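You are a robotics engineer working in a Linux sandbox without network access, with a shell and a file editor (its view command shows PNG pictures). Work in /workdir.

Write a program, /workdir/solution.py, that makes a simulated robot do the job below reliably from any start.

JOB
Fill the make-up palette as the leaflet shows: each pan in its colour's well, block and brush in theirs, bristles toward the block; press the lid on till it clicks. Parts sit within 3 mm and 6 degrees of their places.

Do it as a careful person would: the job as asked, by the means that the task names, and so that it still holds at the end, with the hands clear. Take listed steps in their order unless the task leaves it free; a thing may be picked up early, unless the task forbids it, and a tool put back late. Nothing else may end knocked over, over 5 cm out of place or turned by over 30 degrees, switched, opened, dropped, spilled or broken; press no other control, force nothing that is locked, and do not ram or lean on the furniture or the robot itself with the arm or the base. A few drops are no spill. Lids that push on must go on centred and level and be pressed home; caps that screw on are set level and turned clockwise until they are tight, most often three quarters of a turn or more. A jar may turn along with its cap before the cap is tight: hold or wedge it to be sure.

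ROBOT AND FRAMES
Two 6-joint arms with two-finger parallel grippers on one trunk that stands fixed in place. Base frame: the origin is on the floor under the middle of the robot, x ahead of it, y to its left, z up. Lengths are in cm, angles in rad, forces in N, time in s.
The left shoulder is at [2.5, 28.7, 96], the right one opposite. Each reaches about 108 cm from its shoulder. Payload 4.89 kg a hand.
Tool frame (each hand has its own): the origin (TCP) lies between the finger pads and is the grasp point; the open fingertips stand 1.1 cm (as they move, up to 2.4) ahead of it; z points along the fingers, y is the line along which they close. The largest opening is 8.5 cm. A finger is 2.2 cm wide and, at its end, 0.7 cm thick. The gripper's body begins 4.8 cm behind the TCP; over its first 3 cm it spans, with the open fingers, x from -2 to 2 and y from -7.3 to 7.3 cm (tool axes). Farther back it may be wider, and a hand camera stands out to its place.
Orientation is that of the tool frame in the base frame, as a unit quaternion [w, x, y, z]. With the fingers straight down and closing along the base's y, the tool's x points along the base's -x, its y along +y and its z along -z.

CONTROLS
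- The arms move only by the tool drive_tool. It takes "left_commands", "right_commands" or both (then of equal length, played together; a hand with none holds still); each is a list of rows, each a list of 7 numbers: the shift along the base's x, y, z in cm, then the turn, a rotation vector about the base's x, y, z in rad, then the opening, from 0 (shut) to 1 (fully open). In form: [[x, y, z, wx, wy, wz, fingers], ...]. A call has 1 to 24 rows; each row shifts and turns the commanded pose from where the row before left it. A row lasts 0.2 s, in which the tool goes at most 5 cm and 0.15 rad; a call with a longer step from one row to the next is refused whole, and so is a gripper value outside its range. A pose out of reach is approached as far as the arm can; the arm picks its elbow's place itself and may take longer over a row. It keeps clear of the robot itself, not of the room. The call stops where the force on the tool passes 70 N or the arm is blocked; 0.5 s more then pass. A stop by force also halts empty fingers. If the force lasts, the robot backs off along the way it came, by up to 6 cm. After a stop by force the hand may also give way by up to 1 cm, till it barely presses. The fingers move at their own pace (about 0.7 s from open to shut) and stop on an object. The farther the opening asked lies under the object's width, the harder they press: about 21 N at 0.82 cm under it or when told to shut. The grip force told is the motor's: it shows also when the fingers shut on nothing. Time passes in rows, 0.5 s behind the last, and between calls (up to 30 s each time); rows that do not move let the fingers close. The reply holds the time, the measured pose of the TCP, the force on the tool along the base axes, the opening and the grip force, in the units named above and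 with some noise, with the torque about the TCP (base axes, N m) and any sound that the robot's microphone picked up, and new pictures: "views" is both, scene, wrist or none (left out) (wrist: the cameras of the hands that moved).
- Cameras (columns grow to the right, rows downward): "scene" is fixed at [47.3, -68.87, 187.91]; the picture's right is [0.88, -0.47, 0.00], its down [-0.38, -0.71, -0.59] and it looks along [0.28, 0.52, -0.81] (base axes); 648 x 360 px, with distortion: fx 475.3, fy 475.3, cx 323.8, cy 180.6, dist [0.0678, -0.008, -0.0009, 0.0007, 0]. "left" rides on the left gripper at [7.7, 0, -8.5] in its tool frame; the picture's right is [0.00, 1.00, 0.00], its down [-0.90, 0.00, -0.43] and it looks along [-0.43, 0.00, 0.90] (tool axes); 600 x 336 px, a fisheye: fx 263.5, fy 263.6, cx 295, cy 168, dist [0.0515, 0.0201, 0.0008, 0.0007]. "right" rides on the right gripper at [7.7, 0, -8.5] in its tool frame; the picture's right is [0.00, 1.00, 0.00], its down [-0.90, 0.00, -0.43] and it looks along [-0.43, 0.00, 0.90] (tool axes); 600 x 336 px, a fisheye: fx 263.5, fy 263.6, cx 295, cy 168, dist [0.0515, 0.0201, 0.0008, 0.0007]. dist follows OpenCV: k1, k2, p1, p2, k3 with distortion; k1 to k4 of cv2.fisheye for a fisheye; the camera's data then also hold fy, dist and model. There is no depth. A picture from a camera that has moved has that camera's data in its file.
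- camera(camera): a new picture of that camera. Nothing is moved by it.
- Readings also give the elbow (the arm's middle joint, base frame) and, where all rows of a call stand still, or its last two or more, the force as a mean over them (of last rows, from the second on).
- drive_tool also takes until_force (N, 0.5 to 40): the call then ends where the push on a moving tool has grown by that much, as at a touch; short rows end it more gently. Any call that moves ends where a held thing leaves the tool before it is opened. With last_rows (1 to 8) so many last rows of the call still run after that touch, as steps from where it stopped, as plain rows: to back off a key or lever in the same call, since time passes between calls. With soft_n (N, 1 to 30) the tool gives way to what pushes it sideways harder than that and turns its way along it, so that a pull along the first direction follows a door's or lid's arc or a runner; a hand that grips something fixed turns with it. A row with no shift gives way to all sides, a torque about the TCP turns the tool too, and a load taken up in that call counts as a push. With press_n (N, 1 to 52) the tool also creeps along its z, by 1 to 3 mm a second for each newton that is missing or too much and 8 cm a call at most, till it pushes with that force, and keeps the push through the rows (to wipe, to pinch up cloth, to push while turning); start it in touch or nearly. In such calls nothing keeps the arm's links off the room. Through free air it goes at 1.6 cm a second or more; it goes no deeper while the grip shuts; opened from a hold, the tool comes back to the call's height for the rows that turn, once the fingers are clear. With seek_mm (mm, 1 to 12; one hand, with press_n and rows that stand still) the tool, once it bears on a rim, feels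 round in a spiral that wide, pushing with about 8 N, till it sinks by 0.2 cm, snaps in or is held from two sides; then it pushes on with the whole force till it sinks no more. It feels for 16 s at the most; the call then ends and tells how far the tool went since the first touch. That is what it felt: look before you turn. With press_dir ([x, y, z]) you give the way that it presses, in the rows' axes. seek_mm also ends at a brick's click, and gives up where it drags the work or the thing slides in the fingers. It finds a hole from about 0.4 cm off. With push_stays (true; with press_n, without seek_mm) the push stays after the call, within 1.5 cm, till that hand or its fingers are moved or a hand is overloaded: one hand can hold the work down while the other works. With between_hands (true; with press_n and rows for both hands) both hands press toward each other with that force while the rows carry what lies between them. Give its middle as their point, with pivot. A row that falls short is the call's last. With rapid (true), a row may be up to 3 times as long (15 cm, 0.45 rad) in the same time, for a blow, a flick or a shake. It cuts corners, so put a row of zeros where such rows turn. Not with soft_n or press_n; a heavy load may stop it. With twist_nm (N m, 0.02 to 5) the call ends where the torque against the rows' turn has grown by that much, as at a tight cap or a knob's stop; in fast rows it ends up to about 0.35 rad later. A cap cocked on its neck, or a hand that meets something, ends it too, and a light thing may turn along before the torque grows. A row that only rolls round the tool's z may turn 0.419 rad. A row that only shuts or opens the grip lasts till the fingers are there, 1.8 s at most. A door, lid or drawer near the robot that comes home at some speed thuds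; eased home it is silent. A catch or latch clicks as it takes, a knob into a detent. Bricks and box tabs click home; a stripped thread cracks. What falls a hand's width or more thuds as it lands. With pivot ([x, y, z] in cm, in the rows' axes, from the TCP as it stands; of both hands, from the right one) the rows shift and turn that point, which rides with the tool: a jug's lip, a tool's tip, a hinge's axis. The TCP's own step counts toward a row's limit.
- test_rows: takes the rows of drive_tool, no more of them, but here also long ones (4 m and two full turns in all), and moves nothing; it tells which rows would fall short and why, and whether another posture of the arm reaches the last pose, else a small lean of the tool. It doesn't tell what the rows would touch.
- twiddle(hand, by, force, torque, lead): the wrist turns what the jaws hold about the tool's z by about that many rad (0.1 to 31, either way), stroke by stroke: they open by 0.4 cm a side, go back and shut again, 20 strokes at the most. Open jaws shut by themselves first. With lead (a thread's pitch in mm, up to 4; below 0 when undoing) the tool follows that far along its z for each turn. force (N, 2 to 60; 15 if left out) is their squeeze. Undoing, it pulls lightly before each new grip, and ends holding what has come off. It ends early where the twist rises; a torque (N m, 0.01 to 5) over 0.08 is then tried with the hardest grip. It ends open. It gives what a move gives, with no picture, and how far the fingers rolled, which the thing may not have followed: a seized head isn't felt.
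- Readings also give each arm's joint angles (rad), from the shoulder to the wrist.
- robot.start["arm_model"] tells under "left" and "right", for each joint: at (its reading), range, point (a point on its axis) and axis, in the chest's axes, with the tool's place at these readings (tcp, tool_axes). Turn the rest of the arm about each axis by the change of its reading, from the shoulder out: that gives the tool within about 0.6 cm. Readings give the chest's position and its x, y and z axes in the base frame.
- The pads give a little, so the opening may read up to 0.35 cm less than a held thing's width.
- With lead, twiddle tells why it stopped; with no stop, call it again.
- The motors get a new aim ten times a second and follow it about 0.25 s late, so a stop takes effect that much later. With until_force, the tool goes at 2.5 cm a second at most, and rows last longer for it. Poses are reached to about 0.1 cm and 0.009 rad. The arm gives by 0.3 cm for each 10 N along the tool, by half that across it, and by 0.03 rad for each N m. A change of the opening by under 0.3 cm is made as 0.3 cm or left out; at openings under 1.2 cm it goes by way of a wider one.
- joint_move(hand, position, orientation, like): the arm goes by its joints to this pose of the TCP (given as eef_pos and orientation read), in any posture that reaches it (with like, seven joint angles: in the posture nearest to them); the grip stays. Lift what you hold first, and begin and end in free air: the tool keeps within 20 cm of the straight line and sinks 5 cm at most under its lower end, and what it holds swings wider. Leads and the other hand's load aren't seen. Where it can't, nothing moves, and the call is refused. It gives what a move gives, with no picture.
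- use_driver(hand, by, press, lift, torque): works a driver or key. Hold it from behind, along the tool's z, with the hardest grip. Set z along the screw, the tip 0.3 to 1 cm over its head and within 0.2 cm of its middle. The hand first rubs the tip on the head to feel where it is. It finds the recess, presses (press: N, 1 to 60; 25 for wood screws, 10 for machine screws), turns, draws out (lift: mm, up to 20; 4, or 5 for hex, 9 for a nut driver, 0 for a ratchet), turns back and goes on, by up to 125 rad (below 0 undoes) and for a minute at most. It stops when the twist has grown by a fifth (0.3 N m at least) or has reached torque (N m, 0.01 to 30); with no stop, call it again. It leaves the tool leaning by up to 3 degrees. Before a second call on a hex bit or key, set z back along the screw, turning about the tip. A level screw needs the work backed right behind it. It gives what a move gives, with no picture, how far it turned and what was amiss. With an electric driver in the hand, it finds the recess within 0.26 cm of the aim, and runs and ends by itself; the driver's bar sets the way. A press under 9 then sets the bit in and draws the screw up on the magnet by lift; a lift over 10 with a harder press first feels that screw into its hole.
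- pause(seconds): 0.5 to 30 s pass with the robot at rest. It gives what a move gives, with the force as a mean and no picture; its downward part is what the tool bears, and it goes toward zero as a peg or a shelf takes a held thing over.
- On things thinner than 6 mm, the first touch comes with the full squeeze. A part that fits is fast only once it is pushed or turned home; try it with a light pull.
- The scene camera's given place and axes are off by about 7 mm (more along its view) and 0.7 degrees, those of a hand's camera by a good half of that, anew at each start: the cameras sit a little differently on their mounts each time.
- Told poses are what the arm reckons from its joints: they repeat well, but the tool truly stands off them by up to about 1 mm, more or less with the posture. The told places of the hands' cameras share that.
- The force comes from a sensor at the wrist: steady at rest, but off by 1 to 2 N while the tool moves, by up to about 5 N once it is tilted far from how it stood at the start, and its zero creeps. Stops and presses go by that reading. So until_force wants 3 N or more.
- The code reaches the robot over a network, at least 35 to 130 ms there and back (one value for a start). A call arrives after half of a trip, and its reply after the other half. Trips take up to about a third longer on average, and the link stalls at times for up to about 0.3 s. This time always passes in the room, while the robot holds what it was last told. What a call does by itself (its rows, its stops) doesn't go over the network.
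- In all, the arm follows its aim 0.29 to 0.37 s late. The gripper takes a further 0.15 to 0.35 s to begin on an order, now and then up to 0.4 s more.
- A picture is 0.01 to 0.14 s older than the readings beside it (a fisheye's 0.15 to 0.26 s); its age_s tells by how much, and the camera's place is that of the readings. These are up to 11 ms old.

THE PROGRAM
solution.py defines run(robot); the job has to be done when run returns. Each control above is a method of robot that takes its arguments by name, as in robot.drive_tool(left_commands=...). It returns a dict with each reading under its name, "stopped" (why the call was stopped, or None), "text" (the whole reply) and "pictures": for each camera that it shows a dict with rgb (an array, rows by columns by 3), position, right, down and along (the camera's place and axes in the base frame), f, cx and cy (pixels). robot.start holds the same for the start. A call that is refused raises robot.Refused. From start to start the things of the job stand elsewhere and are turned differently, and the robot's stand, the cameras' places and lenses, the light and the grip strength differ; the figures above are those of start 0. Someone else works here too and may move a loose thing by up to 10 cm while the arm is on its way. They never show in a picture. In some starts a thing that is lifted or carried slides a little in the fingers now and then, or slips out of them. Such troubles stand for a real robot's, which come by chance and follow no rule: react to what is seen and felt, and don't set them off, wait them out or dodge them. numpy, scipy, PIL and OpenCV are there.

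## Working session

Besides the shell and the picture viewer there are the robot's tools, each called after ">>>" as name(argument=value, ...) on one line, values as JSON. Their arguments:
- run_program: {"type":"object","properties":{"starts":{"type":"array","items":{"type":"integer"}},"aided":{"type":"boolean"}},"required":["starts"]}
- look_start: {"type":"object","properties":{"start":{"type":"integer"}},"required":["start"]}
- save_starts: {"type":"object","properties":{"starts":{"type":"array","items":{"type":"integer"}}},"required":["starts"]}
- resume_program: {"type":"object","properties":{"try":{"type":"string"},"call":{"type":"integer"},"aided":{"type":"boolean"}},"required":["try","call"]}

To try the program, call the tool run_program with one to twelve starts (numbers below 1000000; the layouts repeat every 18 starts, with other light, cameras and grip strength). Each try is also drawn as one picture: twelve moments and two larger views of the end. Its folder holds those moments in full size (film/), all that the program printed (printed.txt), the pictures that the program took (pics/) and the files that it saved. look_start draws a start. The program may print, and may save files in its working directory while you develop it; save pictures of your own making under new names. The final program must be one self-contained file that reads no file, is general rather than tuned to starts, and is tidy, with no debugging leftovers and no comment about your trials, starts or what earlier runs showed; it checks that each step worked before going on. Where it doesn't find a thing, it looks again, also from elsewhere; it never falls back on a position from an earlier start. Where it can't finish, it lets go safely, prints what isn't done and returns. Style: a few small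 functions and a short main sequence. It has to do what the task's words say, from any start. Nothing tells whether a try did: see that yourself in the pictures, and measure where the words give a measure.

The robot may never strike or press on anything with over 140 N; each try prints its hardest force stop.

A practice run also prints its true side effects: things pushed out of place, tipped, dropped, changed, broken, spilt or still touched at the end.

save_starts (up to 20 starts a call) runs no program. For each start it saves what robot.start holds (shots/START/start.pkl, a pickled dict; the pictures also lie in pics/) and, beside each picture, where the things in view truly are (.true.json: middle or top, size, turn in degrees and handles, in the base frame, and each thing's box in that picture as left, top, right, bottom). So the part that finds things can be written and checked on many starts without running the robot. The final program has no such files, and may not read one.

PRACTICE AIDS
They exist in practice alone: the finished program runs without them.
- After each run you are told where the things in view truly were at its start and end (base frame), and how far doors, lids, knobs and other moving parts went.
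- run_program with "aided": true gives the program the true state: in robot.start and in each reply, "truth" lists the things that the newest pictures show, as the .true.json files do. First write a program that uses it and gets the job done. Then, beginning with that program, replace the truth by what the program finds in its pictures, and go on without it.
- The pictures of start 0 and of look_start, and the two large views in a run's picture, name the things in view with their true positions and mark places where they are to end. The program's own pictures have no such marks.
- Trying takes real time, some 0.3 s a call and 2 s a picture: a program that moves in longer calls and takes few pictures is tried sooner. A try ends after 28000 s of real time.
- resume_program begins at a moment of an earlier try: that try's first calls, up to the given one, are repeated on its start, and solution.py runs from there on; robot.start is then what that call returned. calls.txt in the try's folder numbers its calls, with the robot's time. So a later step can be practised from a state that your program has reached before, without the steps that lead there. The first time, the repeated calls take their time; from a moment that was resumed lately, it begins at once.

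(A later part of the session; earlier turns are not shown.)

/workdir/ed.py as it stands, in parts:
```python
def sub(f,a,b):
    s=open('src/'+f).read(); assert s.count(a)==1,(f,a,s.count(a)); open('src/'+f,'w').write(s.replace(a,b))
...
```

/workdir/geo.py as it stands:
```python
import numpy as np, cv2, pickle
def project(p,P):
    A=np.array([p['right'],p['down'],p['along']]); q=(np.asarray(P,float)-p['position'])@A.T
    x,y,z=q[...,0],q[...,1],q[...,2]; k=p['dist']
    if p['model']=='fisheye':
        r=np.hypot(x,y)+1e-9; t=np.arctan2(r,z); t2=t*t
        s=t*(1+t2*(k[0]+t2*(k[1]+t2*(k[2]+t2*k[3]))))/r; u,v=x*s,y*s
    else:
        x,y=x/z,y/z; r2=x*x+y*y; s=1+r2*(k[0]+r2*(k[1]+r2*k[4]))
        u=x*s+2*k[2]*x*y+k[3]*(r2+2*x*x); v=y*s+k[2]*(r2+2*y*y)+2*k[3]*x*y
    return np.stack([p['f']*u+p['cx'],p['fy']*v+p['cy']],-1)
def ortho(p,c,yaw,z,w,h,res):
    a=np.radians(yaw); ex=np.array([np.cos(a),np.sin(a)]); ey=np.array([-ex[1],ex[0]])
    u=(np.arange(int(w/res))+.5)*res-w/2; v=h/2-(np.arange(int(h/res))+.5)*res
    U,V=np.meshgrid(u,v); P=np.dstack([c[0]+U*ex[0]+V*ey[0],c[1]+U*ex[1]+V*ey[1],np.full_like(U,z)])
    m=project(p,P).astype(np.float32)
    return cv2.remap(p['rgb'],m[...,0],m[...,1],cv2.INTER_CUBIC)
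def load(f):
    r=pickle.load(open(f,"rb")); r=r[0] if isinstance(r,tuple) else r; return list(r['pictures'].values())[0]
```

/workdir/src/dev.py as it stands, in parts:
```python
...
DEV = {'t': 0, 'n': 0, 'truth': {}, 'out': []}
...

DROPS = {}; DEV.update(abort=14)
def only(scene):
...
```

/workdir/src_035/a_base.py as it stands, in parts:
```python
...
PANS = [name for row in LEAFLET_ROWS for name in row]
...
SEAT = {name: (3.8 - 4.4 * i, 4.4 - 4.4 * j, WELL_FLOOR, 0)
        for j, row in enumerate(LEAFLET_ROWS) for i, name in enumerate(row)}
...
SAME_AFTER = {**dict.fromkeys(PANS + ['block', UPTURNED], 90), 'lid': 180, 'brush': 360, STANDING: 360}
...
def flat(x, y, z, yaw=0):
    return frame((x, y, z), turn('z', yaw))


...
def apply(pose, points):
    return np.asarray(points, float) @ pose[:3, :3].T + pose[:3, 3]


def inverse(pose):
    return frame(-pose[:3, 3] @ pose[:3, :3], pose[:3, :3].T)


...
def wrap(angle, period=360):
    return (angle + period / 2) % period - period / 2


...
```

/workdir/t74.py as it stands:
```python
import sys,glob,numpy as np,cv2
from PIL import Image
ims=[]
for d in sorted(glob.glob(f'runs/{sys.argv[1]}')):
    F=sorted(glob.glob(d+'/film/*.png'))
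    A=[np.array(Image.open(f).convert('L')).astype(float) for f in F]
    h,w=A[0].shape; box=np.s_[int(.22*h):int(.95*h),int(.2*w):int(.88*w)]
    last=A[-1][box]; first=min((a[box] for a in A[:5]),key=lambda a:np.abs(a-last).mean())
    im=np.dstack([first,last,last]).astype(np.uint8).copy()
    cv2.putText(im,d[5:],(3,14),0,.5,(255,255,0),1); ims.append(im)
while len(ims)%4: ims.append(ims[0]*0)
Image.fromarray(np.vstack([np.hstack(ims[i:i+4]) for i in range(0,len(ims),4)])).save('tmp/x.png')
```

```bash
cd /workdir; cat > chk.py <<'E'
from tl import *
ORDER='case white beige brown black yellow orange red pink green teal blue purple block brush lid'.split()
def check(text):
    for line in text.strip().splitlines():
        s,rest=line.split(':'); v=np.array([[float(x) for x in p.split()] for p in rest.split(';')]); T=dict(zip(ORDER,v)); assert len(v)==16
        c=T['case']; names=PANS+['block']
        x=least_squares(lambda x: np.r_[np.concatenate([apply(flat(x[0],x[1],74,x[2]),SEAT[n][:3])[:2]-T[n][:2] for n in names]),x[:2]-c[:2]],c).x
        inv=inverse(flat(x[0],x[1],0,x[2])); loc={n:apply(inv,(*T[n][:2],0))[:2] for n in ORDER}
        e={n:np.linalg.norm(loc[n]-SEAT[n][:2]) for n in names+['lid']}
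        a={n:abs(wrap(T[n][2]-x[2],SAME_AFTER[n])) for n in names+['lid','brush']}
        print(s,'case fit',(x-c).round(2),'worst well',round(max(e[n] for n in names),2),'lid',round(e['lid'],2),'brush',(loc['brush']-(8.6,-2.3)).round(2),'worst angle',round(max(a.values()),1))
if __name__=='__main__': check(sys.stdin.read())
E
python3 chk.py <<'E'
140: 92.6 11.5 -90;97.1 20.8 0;97.0 16.4 -91;97.0 12.0 -90;97.0 7.7 -91;92.7 20.9 179;92.6 16.4 0;92.6 12.0 180;92.6 7.7 -90;88.3 20.9 -90;88.3 16.5 -91;88.3 12.1 0;88.2 7.7 -90;96.3 2.8 -90;90.3 2.9 -90;92.6 11.5 -90
141: 87.8 21.2 -87;91.6 30.9 -87;91.9 26.5 -87;92.1 22.1 93;92.4 17.7 -87;87.3 30.6 -87;87.5 26.2 -87;87.8 21.8 3;88.1 17.4 -87;82.9 30.4 3;83.2 26.0 93;83.4 21.5 -87;83.7 17.2 -87;92.1 12.9 -177;86.0 12.5 -86;87.8 21.2 -86
142: 89.7 18.4 -85;93.2 28.2 5;93.6 23.8 -85;94.0 19.4 -175;94.4 15.1 -85;88.8 27.7 5;89.2 23.4 -175;89.6 19.0 -84;90.0 14.7 -84;84.4 27.3 -85;84.8 22.9 5;85.2 18.6 96;85.7 14.2 -85;94.3 10.3 -85;88.1 9.6 -84;89.7 18.4 -85
143: 93.0 10.7 -87;96.8 20.3 -86;97.1 15.9 -86;97.3 11.5 94;97.6 7.2 -87;92.4 20.0 -87;92.7 15.7 94;93.0 11.3 -87;93.2 6.9 -87;88.1 19.8 -177;88.3 15.4 93;88.6 11.0 -87;88.8 6.7 -86;97.3 2.3 93;91.4 2.0 -86;93.0 10.7 -87
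144: 94.8 7.6 -93;99.6 16.7 -93;99.4 12.4 -3;99.2 8.0 -93;99.0 3.6 -93;95.2 16.9 177;95.0 12.5 -3;94.8 8.2 177;94.6 3.8 -93;90.8 17.2 177;90.7 12.8 87;90.4 8.4 -3;90.3 4.0 -93;98.2 -1.2 -3;92.0 -0.9 -92;94.8 7.6 -93
145: 89.6 -0.7 -89;93.8 8.7 1;93.9 4.4 -89;94.0 -0.1 91;94.1 -4.4 -89;89.5 8.7 91;89.6 4.2 -179;89.7 -0.1 91;89.7 -4.5 -89;85.1 8.6 91;85.2 4.2 -89;85.3 -0.2 -89;85.3 -4.6 -89;93.6 -9.3 -89;87.6 -9.3 -89;89.6 -0.7 -89
146: 88.0 11.2 90;83.7 1.7 -180;83.7 6.1 -180;83.7 10.6 -90;83.7 14.9 -90;88.0 1.7 -90;88.0 6.1 -90;88.0 10.5 90;88.0 14.9 -90;92.4 1.8 180;92.5 6.1 -90;92.4 10.5 90;92.4 14.9 -90;84.2 19.8 90;90.3 19.8 90;88.0 11.2 -90
147: 88.8 13.6 -93;93.7 22.8 -93;93.4 18.4 177;93.2 14.0 -93;93.0 9.6 177;89.3 23.0 -3;89.1 18.6 87;88.8 14.2 -93;88.6 9.9 -93;84.9 23.3 -93;84.7 18.9 -93;84.5 14.4 -93;84.2 10.0 -93;92.1 4.9 87;86.0 5.2 -93;88.8 13.6 -93
148: 87.9 22.6 -89;92.0 32.0 2;92.2 27.6 -89;92.3 23.2 -179;92.4 18.8 2;87.7 31.9 -89;87.8 27.5 -89;87.9 23.1 -179;88.0 18.7 1;83.3 31.8 1;83.4 27.4 -88;83.5 23.0 -179;83.6 18.7 1;92.0 14.1 -178;85.8 13.9 -88;87.9 22.6 -89
149: 93.6 14.9 -87;97.5 24.5 3;97.7 20.1 93;97.9 15.7 -177;98.2 11.3 -87;93.1 24.2 -177;93.3 19.8 -177;93.5 15.4 -87;93.8 11.0 -87;88.7 24.0 -87;88.9 19.6 3;89.2 15.2 -87;89.4 10.8 -87;97.8 6.5 -177;91.8 6.2 -87;93.6 14.9 -87
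150: 86.6 6.7 -93;91.4 15.9 -93;91.2 11.5 177;91.0 7.1 -3;90.8 2.7 -93;87.0 16.1 87;86.8 11.7 87;86.7 7.3 -93;86.5 2.9 -92;82.7 16.3 88;82.5 11.8 -92;82.3 7.4 -93;82.1 3.0 -93;90.0 -2.1 88;84.1 -1.8 -92;86.6 6.7 -93
151: 88.5 15.9 -91;93.0 25.2 -1;93.0 20.8 89;92.9 16.4 -91;92.9 12.1 -1;88.7 25.3 -91;88.6 20.9 -91;88.6 16.5 -91;88.5 12.1 -91;84.3 25.3 -91;84.2 21.0 -91;84.2 16.5 -91;84.1 12.2 -91;92.2 7.3 -91;86.2 7.4 -90;88.5 15.9 -90
E
python3 t74.py '035*'; for d in runs/035*; do echo $d $(grep -ci "click\|snap" $d/calls.txt) $(grep -ci thud $d/calls.txt); done; tail -3 runs/035_start140/calls.txt | cut -c1-200
```

```text
140 case fit [ 0.01 -0.04 -0.5 ] worst well 0.08 lid 0.04 brush [-0.02  0.06] worst angle 0.5
141 case fit [0.02 0.03 0.41] worst well 0.08 lid 0.04 brush [ 0.01 -0.04] worst angle 0.6
142 case fit [-0.02  0.01  0.55] worst well 0.09 lid 0.02 brush [ 0.02 -0.13] worst angle 0.6
143 case fit [-0.01 -0.02  0.34] worst well 0.08 lid 0.02 brush [-0.03  0.21] worst angle 0.7
144 case fit [-0.01 -0.02  0.39] worst well 0.08 lid 0.02 brush [-0.  -0.1] worst angle 0.6
145 case fit [ 0.05 -0.03 -0.01] worst well 0.1 lid 0.05 brush [-0.06  0.11] worst angle 0.0
146 case fit [ 0.03 -0.07  0.04] worst well 0.1 lid 0.08 brush [0.07 0.03] worst angle 0.0
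147 case fit [-0.    0.03 -0.03] worst well 0.09 lid 0.03 brush [-0.03 -0.05] worst angle 0.0
148 case fit [ 0.02 -0.08  0.46] worst well 0.1 lid 0.08 brush [-0.03 -0.04] worst angle 0.5
149 case fit [-0.02 -0.05  0.09] worst well 0.07 lid 0.06 brush [-0.06  0.05] worst angle 0.1
150 case fit [ 0.02 -0.02  0.57] worst well 0.09 lid 0.03 brush [-0.02  0.14] worst angle 0.6
151 case fit [ 0.04 -0.    0.23] worst well 0.08 lid 0.04 brush [-0.07  0.07] worst angle 0.8
runs/035_start140 0 0
runs/035_start141 0 0
runs/035_start142 0 0
runs/035_start143 0 0
runs/035_start144 0 0
runs/035_start145 0 0
runs/035_start146 0 0
runs/035_start147 0 0
runs/035_start148 0 0
runs/035_start149 0 0
runs/035_start150 0 0
runs/035_start151 0 0
220 652.5 s drive_tool
221 654.5 s drive_tool
222 657.8 s drive_tool
```

View /workdir/tmp/x.png

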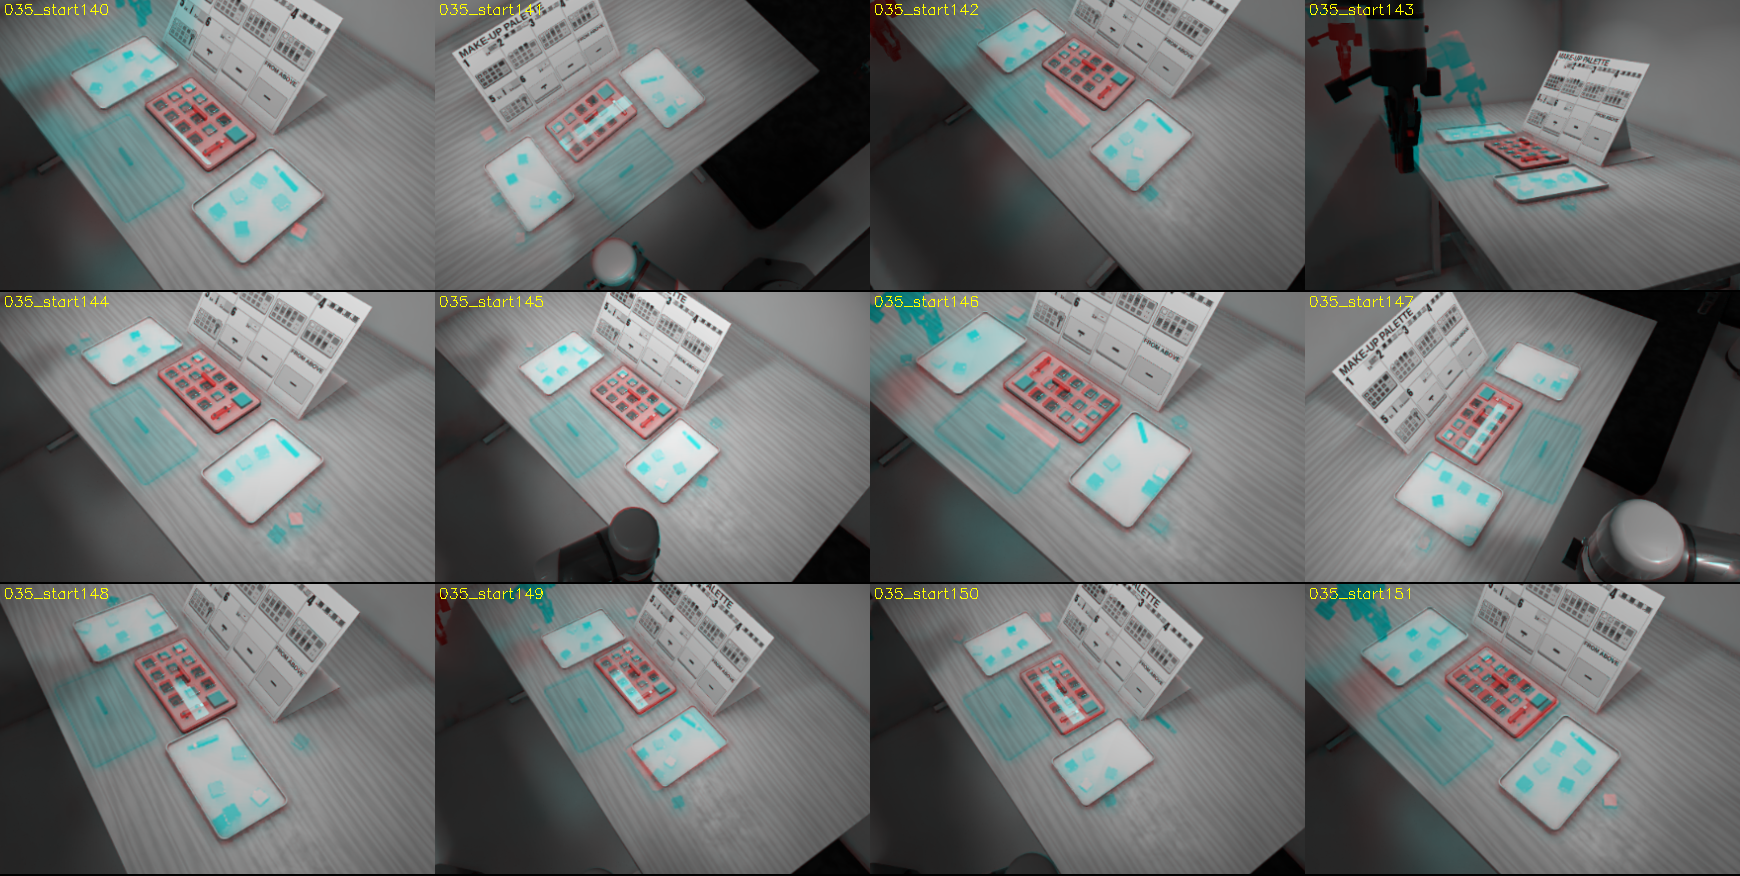

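View /workdir/runs/035_start147/film.png

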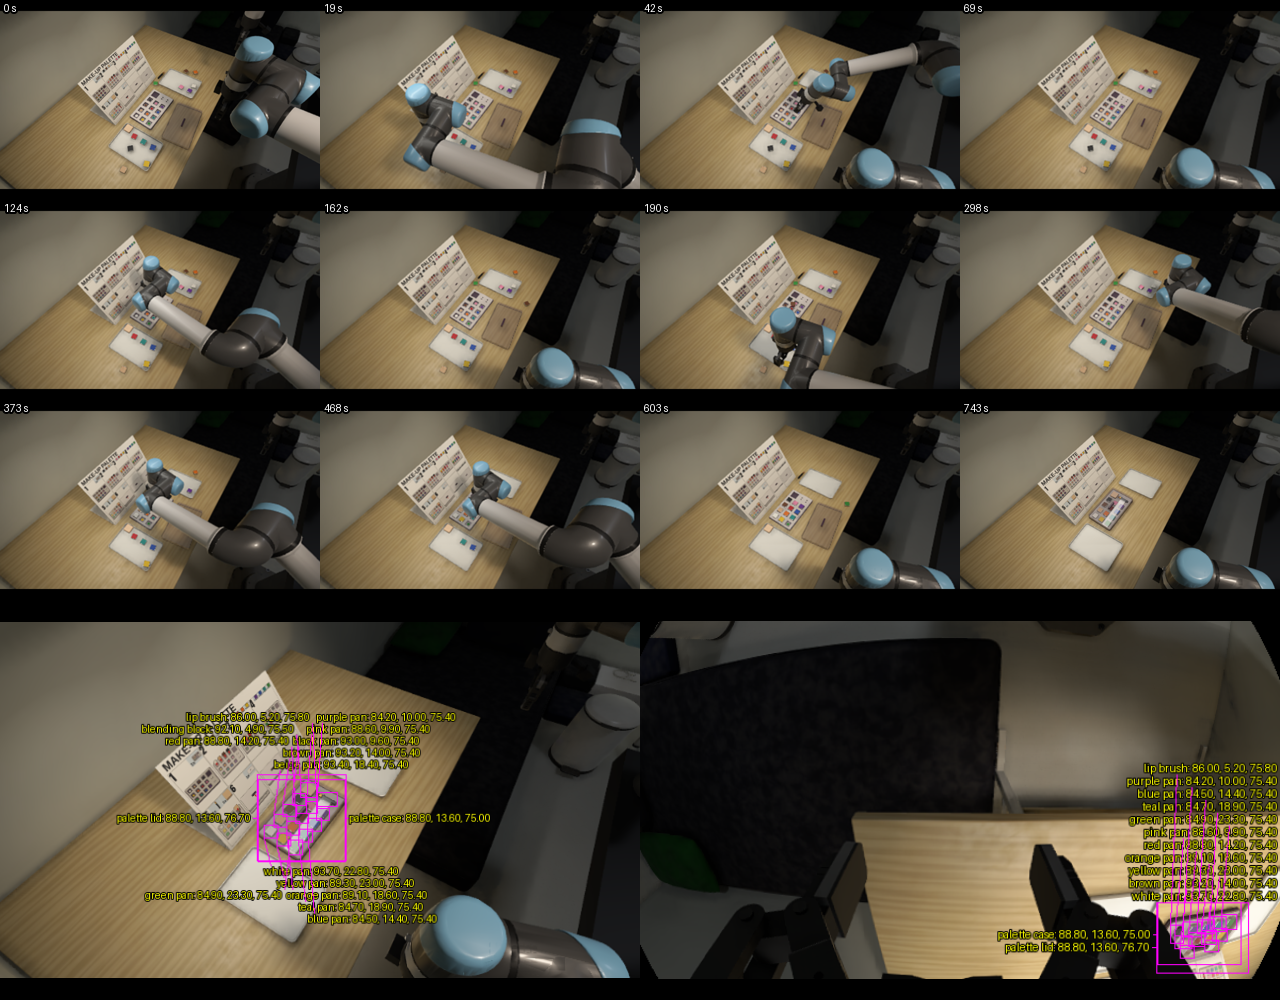

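```bash
cd /workdir; cat > t80.py <<'E'
import glob,os,json,numpy as np,cv2,sys
from geo import project
from PIL import Image
def pics(run): return sorted(glob.glob(f'runs/{run}/pics/*.png'),key=lambda p:int(os.path.basename(p).split('_')[0]))
print(open(pics('035_start140')[20][:-4]+'.json').read()[:600])
E
python3 t80.py
```

```text
{"position": [85.89, 38.33, 98.39], "right": [-0.0008, 1.0, -0.0008], "down": [0.9022, 0.0011, 0.4315], "along": [0.4315, -0.0003, -0.9022], "f": 263.5, "cx": 295.0, "cy": 168.0, "fy": 263.6, "dist": [0.0515, 0.0201, 0.0008, 0.0007], "model": "fisheye", "age_s": 0.239}
```

```bash
cd /workdir; cat > t80.py <<'E'
import glob,os,json,numpy as np,cv2,sys
from geo import project
from PIL import Image
def pics(run): return sorted(glob.glob(f'runs/{run}/pics/*.png'),key=lambda p:int(os.path.basename(p).split('_')[0]))
def strip(run,c,half=9,n=10,maxd=40):
    out=[]
    for f in pics(run):
        if 'scene' in f or not os.path.exists(f[:-4]+'.json'): continue
        p=json.load(open(f[:-4]+'.json')); p['position']=np.array(p['position']); u=project(p,np.array([*c,75.3]))
        if not(60<u[0]<540 and 40<u[1]<300) or np.linalg.norm(p['position']-[*c,75.3])>maxd: continue
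        X,Y=np.meshgrid(np.linspace(half,-half,170),np.linspace(half,-half,170),indexing='ij')
        m=project(p,np.dstack([X+c[0],Y+c[1],X*0+75.3])).astype(np.float32)
        im=cv2.remap(np.array(Image.open(f).convert('RGB')),m[...,0],m[...,1],cv2.INTER_CUBIC)
        cv2.drawMarker(im,(85,85),(255,0,0),0,8); cv2.putText(im,os.path.basename(f)[:5],(2,12),0,.45,(255,255,0),1); out.append(im)
    out=out[:n]; return np.hstack(out+[np.zeros_like(out[0])]*(n-len(out)))
if __name__=='__main__':
    Image.fromarray(np.vstack([strip('035_start140',(90,-22.4),n=9,maxd=32),strip('035_start141',(71.8,56.8),n=9,maxd=32),strip('035_start150',(75.3,28.2),n=9,maxd=19)])).save('tmp/x.png')
E
python3 t80.py
```

```text
(no output)
```

View /workdir/tmp/x.png

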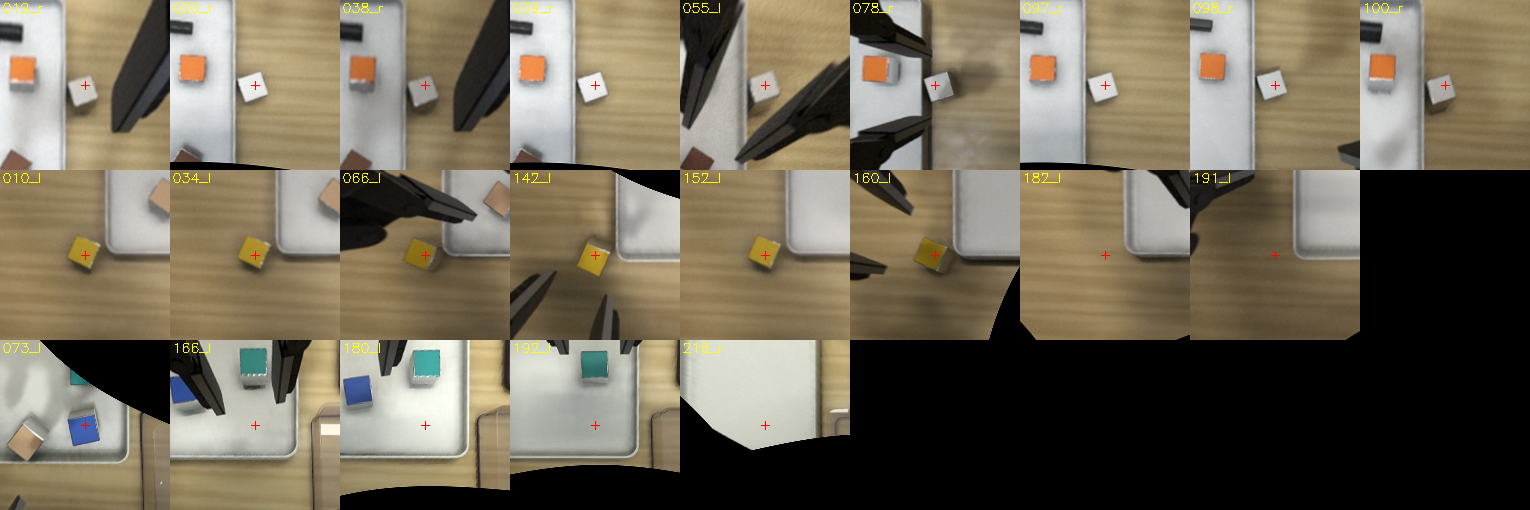

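```bash
cd /workdir; python3 - <<'E'
from ed import *
sub('dev.py',"DROPS = {}; DEV.update(abort=14)","DROPS = {}; DEV.update(abort=5, only=['white', 'yellow'])")
E
python3 mk.py
```

```text
1685 lines
```

>>> run_program(starts=[140,141], aided=true)

```text
start 140: the program ran to its end; ended at 177 s after 56 calls; force stops 0; side effects: none; picture: runs/036_start140/film.png
truly, at the start (base frame, cm): palette case middle [92.5, 11.3, 75.0], turned -90.0 degrees; white pan middle [90.0, -22.4, 74.6], turned -161.0 degrees; beige pan middle [86.1, 39.8, 75.0], turned -90.0 degrees; brown pan middle [81.5, -15.0, 75.0], turned -123.0 degrees; black pan middle [91.9, 39.8, 75.0], turned -103.0 degrees; yellow pan middle [86.5, 49.1, 74.6], turned 158.0 degrees; orange pan middle [91.9, -15.8, 75.0], turned -94.0 degrees; red pan middle [91.7, 31.1, 75.0], turned 111.0 degrees; pink pan middle [86.1, -9.2, 75.0], turned -100.0 degrees; green pan middle [91.9, -9.2, 75.0], turned -79.0 degrees; teal pan middle [85.9, 30.5, 75.0], turned -4.0 degrees; blue pan middle [79.1, 35.5, 75.0], turned -137.0 degrees; purple pan middle [80.3, -9.2, 75.0], turned -91.0 degrees; blending block middle [96.8, 36.5, 75.1], turned -84.0 degrees; lip brush middle [96.8, -12.3, 75.0], turned -6.0 degrees; palette lid middle [72.7, 12.6, 75.9], turned -94.0 degrees
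truly, at the end (base frame, cm): palette case middle [92.5, 11.3, 75.0], turned -90.0 degrees; white pan middle [96.9, 20.7, 75.4], turned -180.0 degrees; beige pan middle [86.1, 39.8, 75.0], turned -90.0 degrees; brown pan middle [81.5, -15.0, 75.0], turned -123.0 degrees; black pan middle [91.9, 39.8, 75.0], turned -103.0 degrees; yellow pan middle [92.6, 20.7, 75.4], turned 180.0 degrees; orange pan middle [91.9, -15.8, 75.0], turned -94.0 degrees; red pan middle [91.7, 31.1, 75.0], turned 111.0 degrees; pink pan middle [86.1, -9.2, 75.0], turned -100.0 degrees; green pan middle [91.9, -9.2, 75.0], turned -79.0 degrees; teal pan middle [85.9, 30.5, 75.0], turned -4.0 degrees; blue pan middle [79.1, 35.5, 75.0], turned -137.0 degrees; purple pan middle [80.3, -9.2, 75.0], turned -91.0 degrees; blending block middle [96.8, 36.5, 75.1], turned -84.0 degrees; lip brush middle [96.8, -12.3, 75.0], turned -6.0 degrees; palette lid middle [72.7, 12.6, 75.9], turned -94.0 degrees
Not in place: black, brown, beige, pink, red, orange, purple, blue, teal, green, brush, block, lid

start 141: the program ran to its end; ended at 162 s after 48 calls; force stops 0; side effects: none; picture: runs/036_start141/film.png
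truly, at the start (base frame, cm): palette case middle [87.9, 20.7, 75.0], turned -87.0 degrees; white pan middle [75.9, -3.6, 75.0], turned 172.0 degrees; beige pan middle [77.4, 48.1, 75.0], turned -36.0 degrees; brown pan middle [80.3, -14.8, 74.6], turned 93.0 degrees; black pan middle [86.9, 49.8, 75.0], turned -103.0 degrees; yellow pan middle [71.8, 56.8, 74.6], turned -24.0 degrees; orange pan middle [86.1, -12.5, 74.6], turned 77.0 degrees; red pan middle [90.0, 44.2, 75.0], turned -30.0 degrees; pink pan middle [81.1, 0.8, 75.0], turned -100.0 degrees; green pan middle [99.6, -3.5, 74.6], turned -49.0 degrees; teal pan middle [84.7, 56.1, 74.6], turned -179.0 degrees; blue pan middle [75.3, 43.2, 75.0], turned -78.0 degrees; purple pan middle [75.3, 0.8, 75.0], turned -91.0 degrees; blending block middle [102.7, 47.8, 74.8], turned 178.0 degrees; lip brush middle [87.0, -1.5, 75.0], turned 157.0 degrees; palette lid middle [68.4, 23.1, 75.9], turned -86.0 degrees
truly, at the end (base frame, cm): palette case middle [87.9, 20.7, 75.0], turned -87.0 degrees; white pan middle [91.7, 30.3, 75.4], turned -86.0 degrees; beige pan middle [77.4, 48.1, 75.0], turned -36.0 degrees; brown pan middle [80.3, -14.8, 74.6], turned 93.0 degrees; black pan middle [86.9, 49.8, 75.0], turned -103.0 degrees; yellow pan middle [87.3, 30.1, 75.4], turned -87.0 degrees; orange pan middle [86.1, -12.5, 74.6], turned 77.0 degrees; red pan middle [90.0, 44.2, 75.0], turned -30.0 degrees; pink pan middle [81.1, 0.8, 75.0], turned -100.0 degrees; green pan middle [99.6, -3.5, 74.6], turned -49.0 degrees; teal pan middle [84.7, 56.1, 74.6], turned -179.0 degrees; blue pan middle [75.3, 43.2, 75.0], turned -78.0 degrees; purple pan middle [75.3, 0.8, 75.0], turned -91.0 degrees; blending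 block middle [102.7, 47.8, 74.8], turned 178.0 degrees; lip brush middle [87.0, -1.5, 75.0], turned 157.0 degrees; palette lid middle [68.4, 23.1, 75.9], turned -86.0 degrees
Not in place: black, brown, beige, pink, red, orange, purple, blue, teal, green, brush, block, lid
```

```bash
cd /workdir; cp final_035.py solution.py; grep -hE "MOVE|aim|down|gap |TROUBLE|narrow|deeper|tray" runs/036_start14[01]/log.txt | grep -v held | cut -c1-150; sed -n 76,81p runs/035_start140/calls.txt; sed -n 140,146p runs/035_start141/calls.txt
```

```text
 28   77s keep left tray 0.69 [88.63 36.63 74.06] yaw -90.0 lean 0 
 28   77s keep right tray 0.69 [ 88.65 -12.6   74.06] yaw -89.8 lean 0 
 28   77s MOVE white  R0/89>60c3.6[tw-20 ro0] relay
 29  111s  aim [-0.01  0.08  0.  ] [ 0.   0.  -1.5] room 0.66
 31  115s  down [-0.02 -0.01  0.06] [-0.6  0.1  0.1] False [0.0, 0.2, 0.4]
 32  117s  gap 2.83 30.1 [-0.1, 0.1, 0.8]
 36  129s MOVE white  L10/-30>-0c0.2
 38  136s  aim [0.02 0.04 0.  ] [ 0.   0.  -0.8] room 2.04
 40  140s  down [-0.1   0.01  0.01] [-0.   0.1 -0.1] False [0.4, -0.1, 0.2]
 41  142s  gap 2.83 30.8 [0.3, -0.3, 0.1]
 46  153s MOVE yellow  L0/-22>-0c0.2
 47  157s  aim [ 0.08 -0.03  0.  ] [0.  0.  0.9] room 1.44
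 49  160s  down [ 0.02  0.02 -0.01] [ 0.1 -0.2  0. ] False [0.2, -0.3, 0.2]
 50  162s  gap 2.79 25.0 [0.4, -0.3, 0.4]
 28   80s keep left tray 0.75 [83.51 46.54 74.05] yaw -90.0 lean 0 
 28   80s keep right tray 0.77 [83.53 -2.57 74.05] yaw -89.9 lean 0 
 28   80s MOVE white  L0/-99>3c0.4
 30  117s  aim [-0.11 -0.24  0.  ] [0.  0.  1.4] room 0.89
 32  122s  down [ 0.06  0.06 -0.01] [-0.   0.  -0.3] False [0.3, -0.3, 0.0]
 33  124s  gap 2.79 38.2 [0.1, 0.0, -0.2]
 38  137s MOVE yellow  L25/65>3c1.0
 39  141s  aim [-0.07 -0.04  0.  ] [0.  0.  1.1] room 0.47
 41  145s  down [-0.06 -0.01 -0.05] [ 0.1 -0.1 -0.1] False [0.2, -0.3, 0.1]
 42  146s  gap 2.79 31.1 [0.3, -0.4, 0.4]
76 260.8 s drive_tool
77 263.5 s drive_tool
78 266.2 s drive_tool
79 301.7 s drive_tool
80 303.1 s drive_tool
81 304.7 s drive_tool
140 430.1 s drive_tool
141 432.8 s drive_tool
142 434.2 s drive_tool
143 437.5 s drive_tool
144 439.3 s drive_tool
145 441.3 s drive_tool
146 445.1 s drive_tool
```

```bash
cd /workdir; ls runs/035_start140/pics | grep png | tr '\n' ' ' | cut -c200-1000; echo; sed -n 60,104p runs/035_start140/calls.txt | awk '{printf "%s:%s ",$1,$2}'; echo; ls runs/035_start141/pics | grep png | tr '\n' ' ' | grep -o "1[2-6][0-9]_[lr]" | tr '\n' ' '; echo;  sed -n 85,120p runs/035_start141/calls.txt | awk '{printf "%s:%s ",$1,$2}'
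```

```text
png 028_left.png 029_left.png 031_left.png 032_left.png 034_left.png 035_left.png 038_right.png 039_right.png 043_left.png 048_left.png 053_left.png 055_left.png 060_left.png 065_left.png 066_left.png 071_left.png 076_left.png 078_right.png 087_left.png 088_left.png 089_left.png 091_left.png 092_left.png 093_left.png 096_right.png 097_right.png 098_right.png 100_right.png 101_right.png 102_right.png 103_right.png 106_right.png 111_right.png 115_right.png 117_left.png 121_left.png 126_left.png 127_left.png 132_left.png 136_left.png 137_left.png 142_left.png 146_left.png 148_right.png 153_right.png 156_right.png 158_left.png 163_left.png 167_left.png 168_left.png 173_left.png 177_left.png 178_left.png 182_left.png 187_left.png 188_left.png 192_left.png 201_left.png 202_left.png 207_left.png 2

60:187.8 61:189.3 62:190.7 63:191.6 64:194.9 65:198.6 66:201.5 67:205.7 68:208.5 69:211.2 70:213.4 71:216.5 72:219.7 73:221.8 74:255.3 75:258.0 76:260.8 77:263.5 78:266.2 79:301.7 80:303.1 81:304.7 82:306.9 83:308.8 84:314.3 85:315.6 86:320.4 87:321.8 88:323.7 89:326.7 90:330.7 91:332.2 92:334.1 93:335.6 94:339.1 95:340.4 96:343.8 97:345.5 98:347.4 99:351.1 100:353.2 101:355.4 102:357.3 103:359.9 104:361.2 
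124_r 128_r 130_l 135_l 139_l 142_l 148_l 149_l 150_l 151_l 152_l 153_l 156_r 157_r 160_l 164_l 
85:249.9 86:254.8 87:256.8 88:258.6 89:260.6 90:265.0 91:270.3 92:271.9 93:274.1 94:276.1 95:281.7 96:284.7 97:289.2 98:291.3 99:293.2 100:296.8 101:300.6 102:302.1 103:304.1 104:305.5 105:308.8 106:310.2 107:313.5 108:314.7 109:316.6 110:322.8 111:323.9 112:325.5 113:327.5 114:328.5 115:334.1 116:335.0 117:337.9 118:342.2 119:345.0 120:347.8 
```

```bash
cd /workdir; for r in 140 141; do awk 'NR>1{printf "%s:%.1f ",$1,$2-p} {p=$2}' runs/035_start$r/calls.txt | cut -c200-1150; echo; done; head -3 runs/035_start140/calls.txt; grep -l "did not get round" runs/0[123]*/log.txt | while read f; do echo $f; grep -B3 "did not get round" $f | grep -E "down|gap |deeper|narrow" | grep -v held | cut -c1-110; done | tail -60
```

```text
2.4 32:2.1 33:2.3 34:3.3 35:1.2 36:3.3 37:1.4 38:1.9 39:3.4 40:1.9 41:2.1 42:1.3 43:3.2 44:1.3 45:3.6 46:1.3 47:2.0 48:3.4 49:1.7 50:2.1 51:1.5 52:2.9 53:1.4 54:3.3 55:1.7 56:1.9 57:5.2 58:4.7 59:1.7 60:2.1 61:1.5 62:1.4 63:0.9 64:3.3 65:3.7 66:2.9 67:4.2 68:2.8 69:2.7 70:2.2 71:3.1 72:3.2 73:2.1 74:33.5 75:2.7 76:2.8 77:2.7 78:2.7 79:35.5 80:1.4 81:1.6 82:2.2 83:1.9 84:5.5 85:1.3 86:4.8 87:1.4 88:1.9 89:3.0 90:4.0 91:1.5 92:1.9 93:1.5 94:3.5 95:1.3 96:3.4 97:1.7 98:1.9 99:3.7 100:2.1 101:2.2 102:1.9 103:2.6 104:1.3 105:3.4 106:1.7 107:1.9 108:4.2 109:1.7 110:2.0 111:1.3 112:3.7 113:1.3 114:3.4 115:1.3 116:2.0 117:4.0 118:4.0 119:2.0 120:1.9 121:1.6 122:2.9 123:4.6 124:1.3 125:2.0 126:3.2 127:3.9 128:1.5 129:2.1 130:1.3 131:3.6 132:1.3 133:3.3 134:1.4 135:1.9 136:3.8 137:1.5 138:2.2 139:1.3 140:3.1 141:1.3 142:3.5 143:1.3 144:1.9 145:4.0 146:1.6 147:2.1 148:1.3 149:2.7 150:1.3 151:3.2 152:1.4 153:1.9 154:9.3 155:1.5 156:2.2 157:1.9 158:5

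1.7 32:3.1 33:2.2 34:3.4 35:1.3 36:3.5 37:1.3 38:2.0 39:3.8 40:2.0 41:2.2 42:1.6 43:3.6 44:1.3 45:3.3 46:1.8 47:2.0 48:3.7 49:1.8 50:2.0 51:1.3 52:3.2 53:1.3 54:2.6 55:5.0 56:2.0 57:1.8 58:2.0 59:5.1 60:1.9 61:2.2 62:1.3 63:4.6 64:1.4 65:3.5 66:1.8 67:2.0 68:3.6 69:1.8 70:2.2 71:1.4 72:2.6 73:1.3 74:2.5 75:5.0 76:1.6 77:1.8 78:2.0 79:3.7 80:1.6 81:2.0 82:2.2 83:3.0 84:1.4 85:2.6 86:4.9 87:2.0 88:1.8 89:2.0 90:4.4 91:5.3 92:1.6 93:2.2 94:2.0 95:5.6 96:3.0 97:4.5 98:2.1 99:1.9 100:3.6 101:3.8 102:1.5 103:2.0 104:1.4 105:3.3 106:1.4 107:3.3 108:1.2 109:1.9 110:6.2 111:1.1 112:1.6 113:2.0 114:1.0 115:5.6 116:0.9 117:2.9 118:4.3 119:2.8 120:2.8 121:2.2 122:3.7 123:3.4 124:2.2 125:34.1 126:4.3 127:1.6 128:2.2 129:2.2 130:3.6 131:1.3 132:2.6 133:5.0 134:1.5 135:1.4 136:2.0 137:4.0 138:1.6 139:2.0 140:1.4 141:2.7 142:1.4 143:3.3 144:1.8 145:2.0 146:3.8 147:1.6 148:2.0 149:2.2 150:2.9 151:1.3 152:3.3 153:1.3 154:2.0 155:4.8 156:1.6 157:2.2 158:1.

1 0.1 s camera
2 2.4 s drive_tool
3 5.1 s drive_tool
205  593s  gap 1.66 34.7 [-0.2, 2.5, 0.4]
221  657s  down [-0.04 -0.02 -0.04] [ 0.   0.2 -0.4] False [-0.6, -0.1, -0.3]
222  658s  gap 1.66 34.6 [-0.4, 2.3, 0.5]
runs/014_start21/log.txt
171  438s  down [-0.01 -0.07 -0.03] [ 0.2 -0.1 -0. ] False [-1.4, -0.3, 1.9]
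172  440s  gap 0.0 25.3 [-1.3, -0.6, 2.8]
runs/016_start22/log.txt
326 1126s  down [ 0.02  0.01 -0.04] [ 0.1  0.1 -0.2] False [-0.3, -0.2, 0.7]
327 1128s  gap 0.0 12.0 [0.6, -0.8, 3.0]
361 1276s  down [ 0.02 -0.02  0.05] [-0.2  0.1 -0.1] False [-0.1, -0.2, 1.1]
362 1278s  gap 0.0 12.1 [-0.4, -0.1, 4.0]
runs/016_start26/log.txt
235  732s  down [-0.08 -0.06  0.  ] [-0.2  0.3 -0. ] False [0.4, 1.0, 0.8]
236  734s  gap 0.0 31.8 [0.5, 0.5, 5.7]
392 1381s  down [0.   0.01 0.04] [ 0.  -0.3  0. ] False [-0.7, 0.8, 2.8]
393 1383s  gap 0.0 32.0 [-1.5, 1.0, 7.6]
runs/016_start31/log.txt
237  818s  down [-0.13 -0.02 -0.37] [-0.2  0.1  0.1] True [0.7, -0.4, 2.5]
260  906s  down [-0.18 -0.02 -0.3 ] [ 0.2 -0.2 -0.1] True [1.3, -0.3, 3.2]
274  975s  down [-0.11  0.01 -0.38] [ 0.3 -0.1 -0. ] True [0.9, -0.4, 2.0]
runs/016_start33/log.txt
165  614s  down [ 0.01 -0.01 -0.03] [-0.1 -0.2  0. ] False [0.3, 0.9, -1.0]
166  616s  gap 3.08 0.1 [0.9, 1.1, -1.4]
runs/016_start34/log.txt
247  841s  down [-0.18  0.1  -0.6 ] [-0.   0.3  0. ] True [0.0, -0.8, 0.7]
269  920s  down [-0.21  0.03 -0.59] [0.2 0.1 0.1] True [0.3, -0.7, 1.4]
runs/017_start39/log.txt
 63  195s  down [-0.15  0.02 -0.25] [0.1 0.1 0.1] True [-0.3, -0.1, 1.4]
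179  511s  down [-0.02  0.2  -0.77] [0.1 0.  0.2] True [-0.5, 0.2, 1.5]
193  578s  down [-0.05  0.19 -0.78] [ 0.  -0.   0.1] True [-0.4, 0.2, 1.5]
219  673s  down [-0.02 -0.04 -0.05] [-0.4  0.3 -0.1] False [-0.8, 0.0, 0.2]
220  675s  gap 0.0 26.6 [-0.9, -0.3, 1.1]
runs/017_start41/log.txt
203  585s  down [-0.01 -0.02 -0.13] [0.1 0.2 0. ] False [-0.7, 2.1, 3.5]
204  587s  gap 1.51 37.6 [-1.6, 4.8, 3.4]
runs/017_start45/log.txt
 59  177s  down [ 0.07 -0.    0.04] [-0.2 -0.2  0.4] False [0.9, -0.1, -0.1]
 60  179s  gap 1.91 0.1 [1.0, -0.1, 0.0]
runs/019_start50/log.txt
 60  184s  down [-0.02  0.03 -0.01] [ 0.3 -0.2 -0. ] False [-0.3, -0.1, 0.6]
 61  185s  gap 3.6 38.8 [-0.2, -0.1, 0.9]
 76  256s  down [-0.04  0.04 -0.09] [-0.2  0.1  0.1] False [-0.1, 0.1, 0.3]
 77  258s  gap 3.53 38.7 [0.0, 0.0, 0.4]
runs/019_start51/log.txt
112  309s  down [-0.13  0.04 -0.49] [-0.   0.2 -0.2] True [0.0, 0.2, 1.7]
runs/022_start68/log.txt
268  857s  down [-0.08  0.06 -0.04] [-0.1  0.  -0.1] False [-0.8, 1.4, 0.9]
269  858s  gap 6.31 0.3 [0.0, 1.7, 2.1]
301  974s  down [0. 0. 0.] [ 0.2 -0.  -0.3] False [-0.1, 1.2, 1.0]
302  976s  gap 6.31 0.8 [-1.1, 3.1, 3.2]
runs/023_start92/log.txt
213  685s  down [-0.12 -0.02  0.  ] [ 0.  -0.1  0.1] False [1.4, 0.8, -0.9]
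214  686s  gap 1.47 38.2 [1.0, 0.9, -0.8]
246  802s  down [-0.05  0.01 -0.03] [-0.2  0.   0. ] False [2.4, 1.4, -1.4]
247  804s  gap 1.56 39.2 [2.4, 0.7, -1.0]
267  888s  down [-0.   -0.01  0.01] [ 0.3 -0.1  0.1] False [2.8, 0.8, -0.7]
268  890s  gap 1.53 38.9 [2.5, 0.7, -0.6]
runs/030_start114/log.txt
 45  152s  down [ 0.01  0.01 -0.01] [-0.   0.3  0. ] False [0.2, 0.1, 0.7]
 46  154s  gap 0.0 35.6 [0.0, 0.0, 2.4]
```

```bash
cd /workdir; cat > solution.py <<'E'
def run(robot):
    print(robot.start['text'][:1500])
    for _ in range(2):
        r = robot.pause(seconds=0.5)
        print({k: v for k, v in r.items() if 'finger' in k})
E
```

```text
(no output)
```

>>> resume_program(try="035_start141", call=114)

```text
start 141: the program ran to its end; ended at 331 s after 2 calls; force stops 0; side effects: none; picture: runs/037_start141/film.png
truly, at the start (base frame, cm): palette case middle [87.9, 20.7, 75.0], turned -87.0 degrees; white pan middle [75.9, -3.6, 75.0], turned 172.0 degrees; beige pan middle [77.4, 48.1, 75.0], turned -36.0 degrees; brown pan middle [80.3, -14.8, 74.6], turned 93.0 degrees; black pan middle [86.9, 49.8, 75.0], turned -103.0 degrees; yellow pan middle [71.8, 56.8, 74.6], turned -24.0 degrees; orange pan middle [86.1, -12.5, 74.6], turned 77.0 degrees; red pan middle [90.0, 44.2, 75.0], turned -30.0 degrees; pink pan middle [81.1, 0.8, 75.0], turned -100.0 degrees; green pan middle [99.6, -3.5, 74.6], turned -49.0 degrees; teal pan middle [84.7, 56.1, 74.6], turned -179.0 degrees; blue pan middle [75.3, 43.2, 75.0], turned -78.0 degrees; purple pan middle [75.3, 0.8, 75.0], turned -91.0 degrees; blending block middle [102.7, 47.8, 74.8], turned 178.0 degrees; lip brush middle [87.0, -1.5, 75.0], turned 157.0 degrees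; palette lid middle [68.4, 23.1, 75.9], turned -86.0 degrees
truly, at the end (base frame, cm): palette case middle [87.8, 21.1, 75.0], turned -86.0 degrees; white pan middle [91.6, 30.7, 75.4], turned -86.0 degrees; beige pan middle [91.9, 26.3, 75.4], turned -86.0 degrees; brown pan middle [92.1, 21.9, 75.4], turned 94.0 degrees; black pan middle [92.4, 17.6, 75.4], turned -86.0 degrees; yellow pan middle [71.8, 56.8, 74.6], turned -24.0 degrees; orange pan middle [87.5, 26.1, 75.4], turned -86.0 degrees; red pan middle [87.8, 21.7, 75.4], turned 4.0 degrees; pink pan middle [88.1, 17.3, 75.4], turned -86.0 degrees; green pan middle [99.6, -3.5, 74.6], turned -49.0 degrees; teal pan middle [84.7, 56.1, 74.6], turned -179.0 degrees; blue pan middle [75.3, 43.2, 75.0], turned -78.0 degrees; purple pan middle [75.3, 0.8, 75.0], turned -91.0 degrees; blending block middle [102.7, 47.8, 74.8], turned 178.0 degrees; lip brush middle [87.0, -1.5, 75.0], turned 157.0 degrees; palette lid middle [68.4, 23.1, 75.9], turned -86.0 degrees
time_s: 328.5
left_eef_pos: [72.04, 56.72, 80.89]
left_orientation: [-0.026, 0.969, -0.21, -0.126]
left_contact_force: [0.1, 0.5, -1.0]
left_torque: [-0.05, 0.08, 0.01]
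left_finger_gap: 4.08
left_finger_force: 0.0
left_joint angles: [-0.354, 0.742, 0.0, 1.4, 1.953, 1.749, 2.377]
left_elbow: [33.22, 51.29, 127.3]
right_eef_pos: [47.97, -41.95, 95.99]
right_orientation: [-0.003, -0.003, 1.0, 0.002]
right_contact_force: [-0.2, -0.1, 0.2]
right_torque: [0.03, -0.01, 0.01]
right_finger_gap: 3.29
right_finger_force: 0.0
right_joint angles: [-0.325, -0.115, 0.0, 2.161, 2.037, 1.569, -0.33]
right_elbow: [1.59, -39.81, 138.18]
left joints allow a turn about the tool's z of: [5.411, -0.524]
chest position: [-0.0, 0.02, 96.0]
chest axes: [[1.0, 0.0, 0.0001], [0.0, 1.0, 0.0], [-0.0001, 0.0, 1.0]]
{'left_finger_gap': 4.08, 'left_finger_force': 0.0, 'right_finger_gap': 3.29, 'right_finger_force': 0.2}
{'left_finger_gap': 4.08, 'left_finger_force': 0.0, 'right_finger_gap': 3.29, 'right_finger_force': 0.1}
```

>>> resume_program(try="035_start140", call=61)

```text
start 140: the program ran to its end; ended at 192 s after 2 calls; force stops 0; side effects: pan white is still touched; picture: runs/038_start140/film.png
truly, at the start (base frame, cm): palette case middle [92.5, 11.3, 75.0], turned -90.0 degrees; white pan middle [90.0, -22.4, 74.6], turned -161.0 degrees; beige pan middle [86.1, 39.8, 75.0], turned -90.0 degrees; brown pan middle [81.5, -15.0, 75.0], turned -123.0 degrees; black pan middle [91.9, 39.8, 75.0], turned -103.0 degrees; yellow pan middle [86.5, 49.1, 74.6], turned 158.0 degrees; orange pan middle [91.9, -15.8, 75.0], turned -94.0 degrees; red pan middle [91.7, 31.1, 75.0], turned 111.0 degrees; pink pan middle [86.1, -9.2, 75.0], turned -100.0 degrees; green pan middle [91.9, -9.2, 75.0], turned -79.0 degrees; teal pan middle [85.9, 30.5, 75.0], turned -4.0 degrees; blue pan middle [79.1, 35.5, 75.0], turned -137.0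 degrees; purple pan middle [80.3, -9.2, 75.0], turned -91.0 degrees; blending block middle [96.8, 36.5, 75.1], turned -84.0 degrees; lip brush middle [96.8, -12.3, 75.0], turned -6.0 degrees; palette lid middle [72.7, 12.6, 75.9], turned -94.0 degrees
truly, at the end (base frame, cm): palette case middle [92.5, 11.3, 75.0], turned -90.0 degrees; white pan middle [90.0, -22.4, 74.7], turned -162.0 degrees; beige pan middle [96.9, 16.3, 75.4], turned -91.0 degrees; brown pan middle [96.8, 11.8, 75.4], turned -90.0 degrees; black pan middle [96.8, 7.5, 75.4], turned -90.0 degrees; yellow pan middle [86.5, 49.1, 74.6], turned 158.0 degrees; orange pan middle [91.9, -15.8, 75.0], turned -94.0 degrees; red pan middle [91.7, 31.1, 75.0], turned 111.0 degrees; pink pan middle [86.1, -9.2, 75.0], turned -100.0 degrees; green pan middle [91.9, -9.2, 75.0], turned -79.0 degrees; teal pan middle [85.9, 30.5, 75.0], turned -4.0 degrees; blue pan middle [79.1, 35.5, 75.0], turned -137.0 degrees; purple pan middle [80.3, -9.2, 75.0], turned -91.0 degrees; blending block middle [96.8, 36.5, 75.1], turned -84.0 degrees; lip brush middle [96.8, -12.3, 75.0], turned -6.0 degrees; palette lid middle [72.7, 12.6, 75.9], turned -94.0 degrees
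time_s: 189.3
left_eef_pos: [47.97, 42.07, 96.07]
left_orientation: [0.003, -0.001, 1.0, 0.001]
left_contact_force: [0.1, -0.7, -0.1]
left_mean force: [0.0, -0.59, -0.11]
left_torque: [0.11, 0.01, 0.02]
left_finger_gap: 3.32
left_finger_force: 0.1
left_joint angles: [-0.326, -0.124, 0.0, 2.171, 2.054, 1.571, -0.326]
left_elbow: [1.3, 39.71, 138.2]
right_eef_pos: [89.95, -22.51, 76.73]
right_orientation: [0.0, -0.692, 0.722, -0.002]
right_contact_force: [-0.1, 0.3, 1.1]
right_mean force: [-0.06, 0.07, 1.14]
right_torque: [-0.02, 0.0, -0.01]
right_finger_gap: 3.59
right_finger_force: 31.3
right_joint angles: [0.072, 1.121, 0.0, 0.805, 1.927, 1.573, -1.454]
right_elbow: [44.12, -38.51, 114.48]
right joints allow a turn about the tool's z of: [4.363, -1.571]
chest position: [-0.02, -0.01, 96.0]
chest axes: [[1.0, 0.0, 0.0], [0.0, 1.0, 0.0], [0.0, 0.0, 1.0]]
{'left_finger_gap': 3.32, 'left_finger_force': 0.1, 'right_finger_gap': 3.59, 'right_finger_force': 30.5}
{'left_finger_gap': 3.32, 'left_finger_force': 0.0, 'right_finger_gap': 3.59, 'right_finger_force': 31.2}
```

```bash
cd /workdir; cp final_035.py solution.py
```

```text
(no output)
```

```bash
cd /workdir; python3 - <<'E'
from ed import *
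sub('dev.py',"DROPS = {}; DEV.update(abort=5, only=['white', 'yellow'])","DROPS = {}; DEV.update(abort=14)")
E
python3 mk.py final; cmp solution.py final_035.py && echo same
```

```text
1583 lines
same
```

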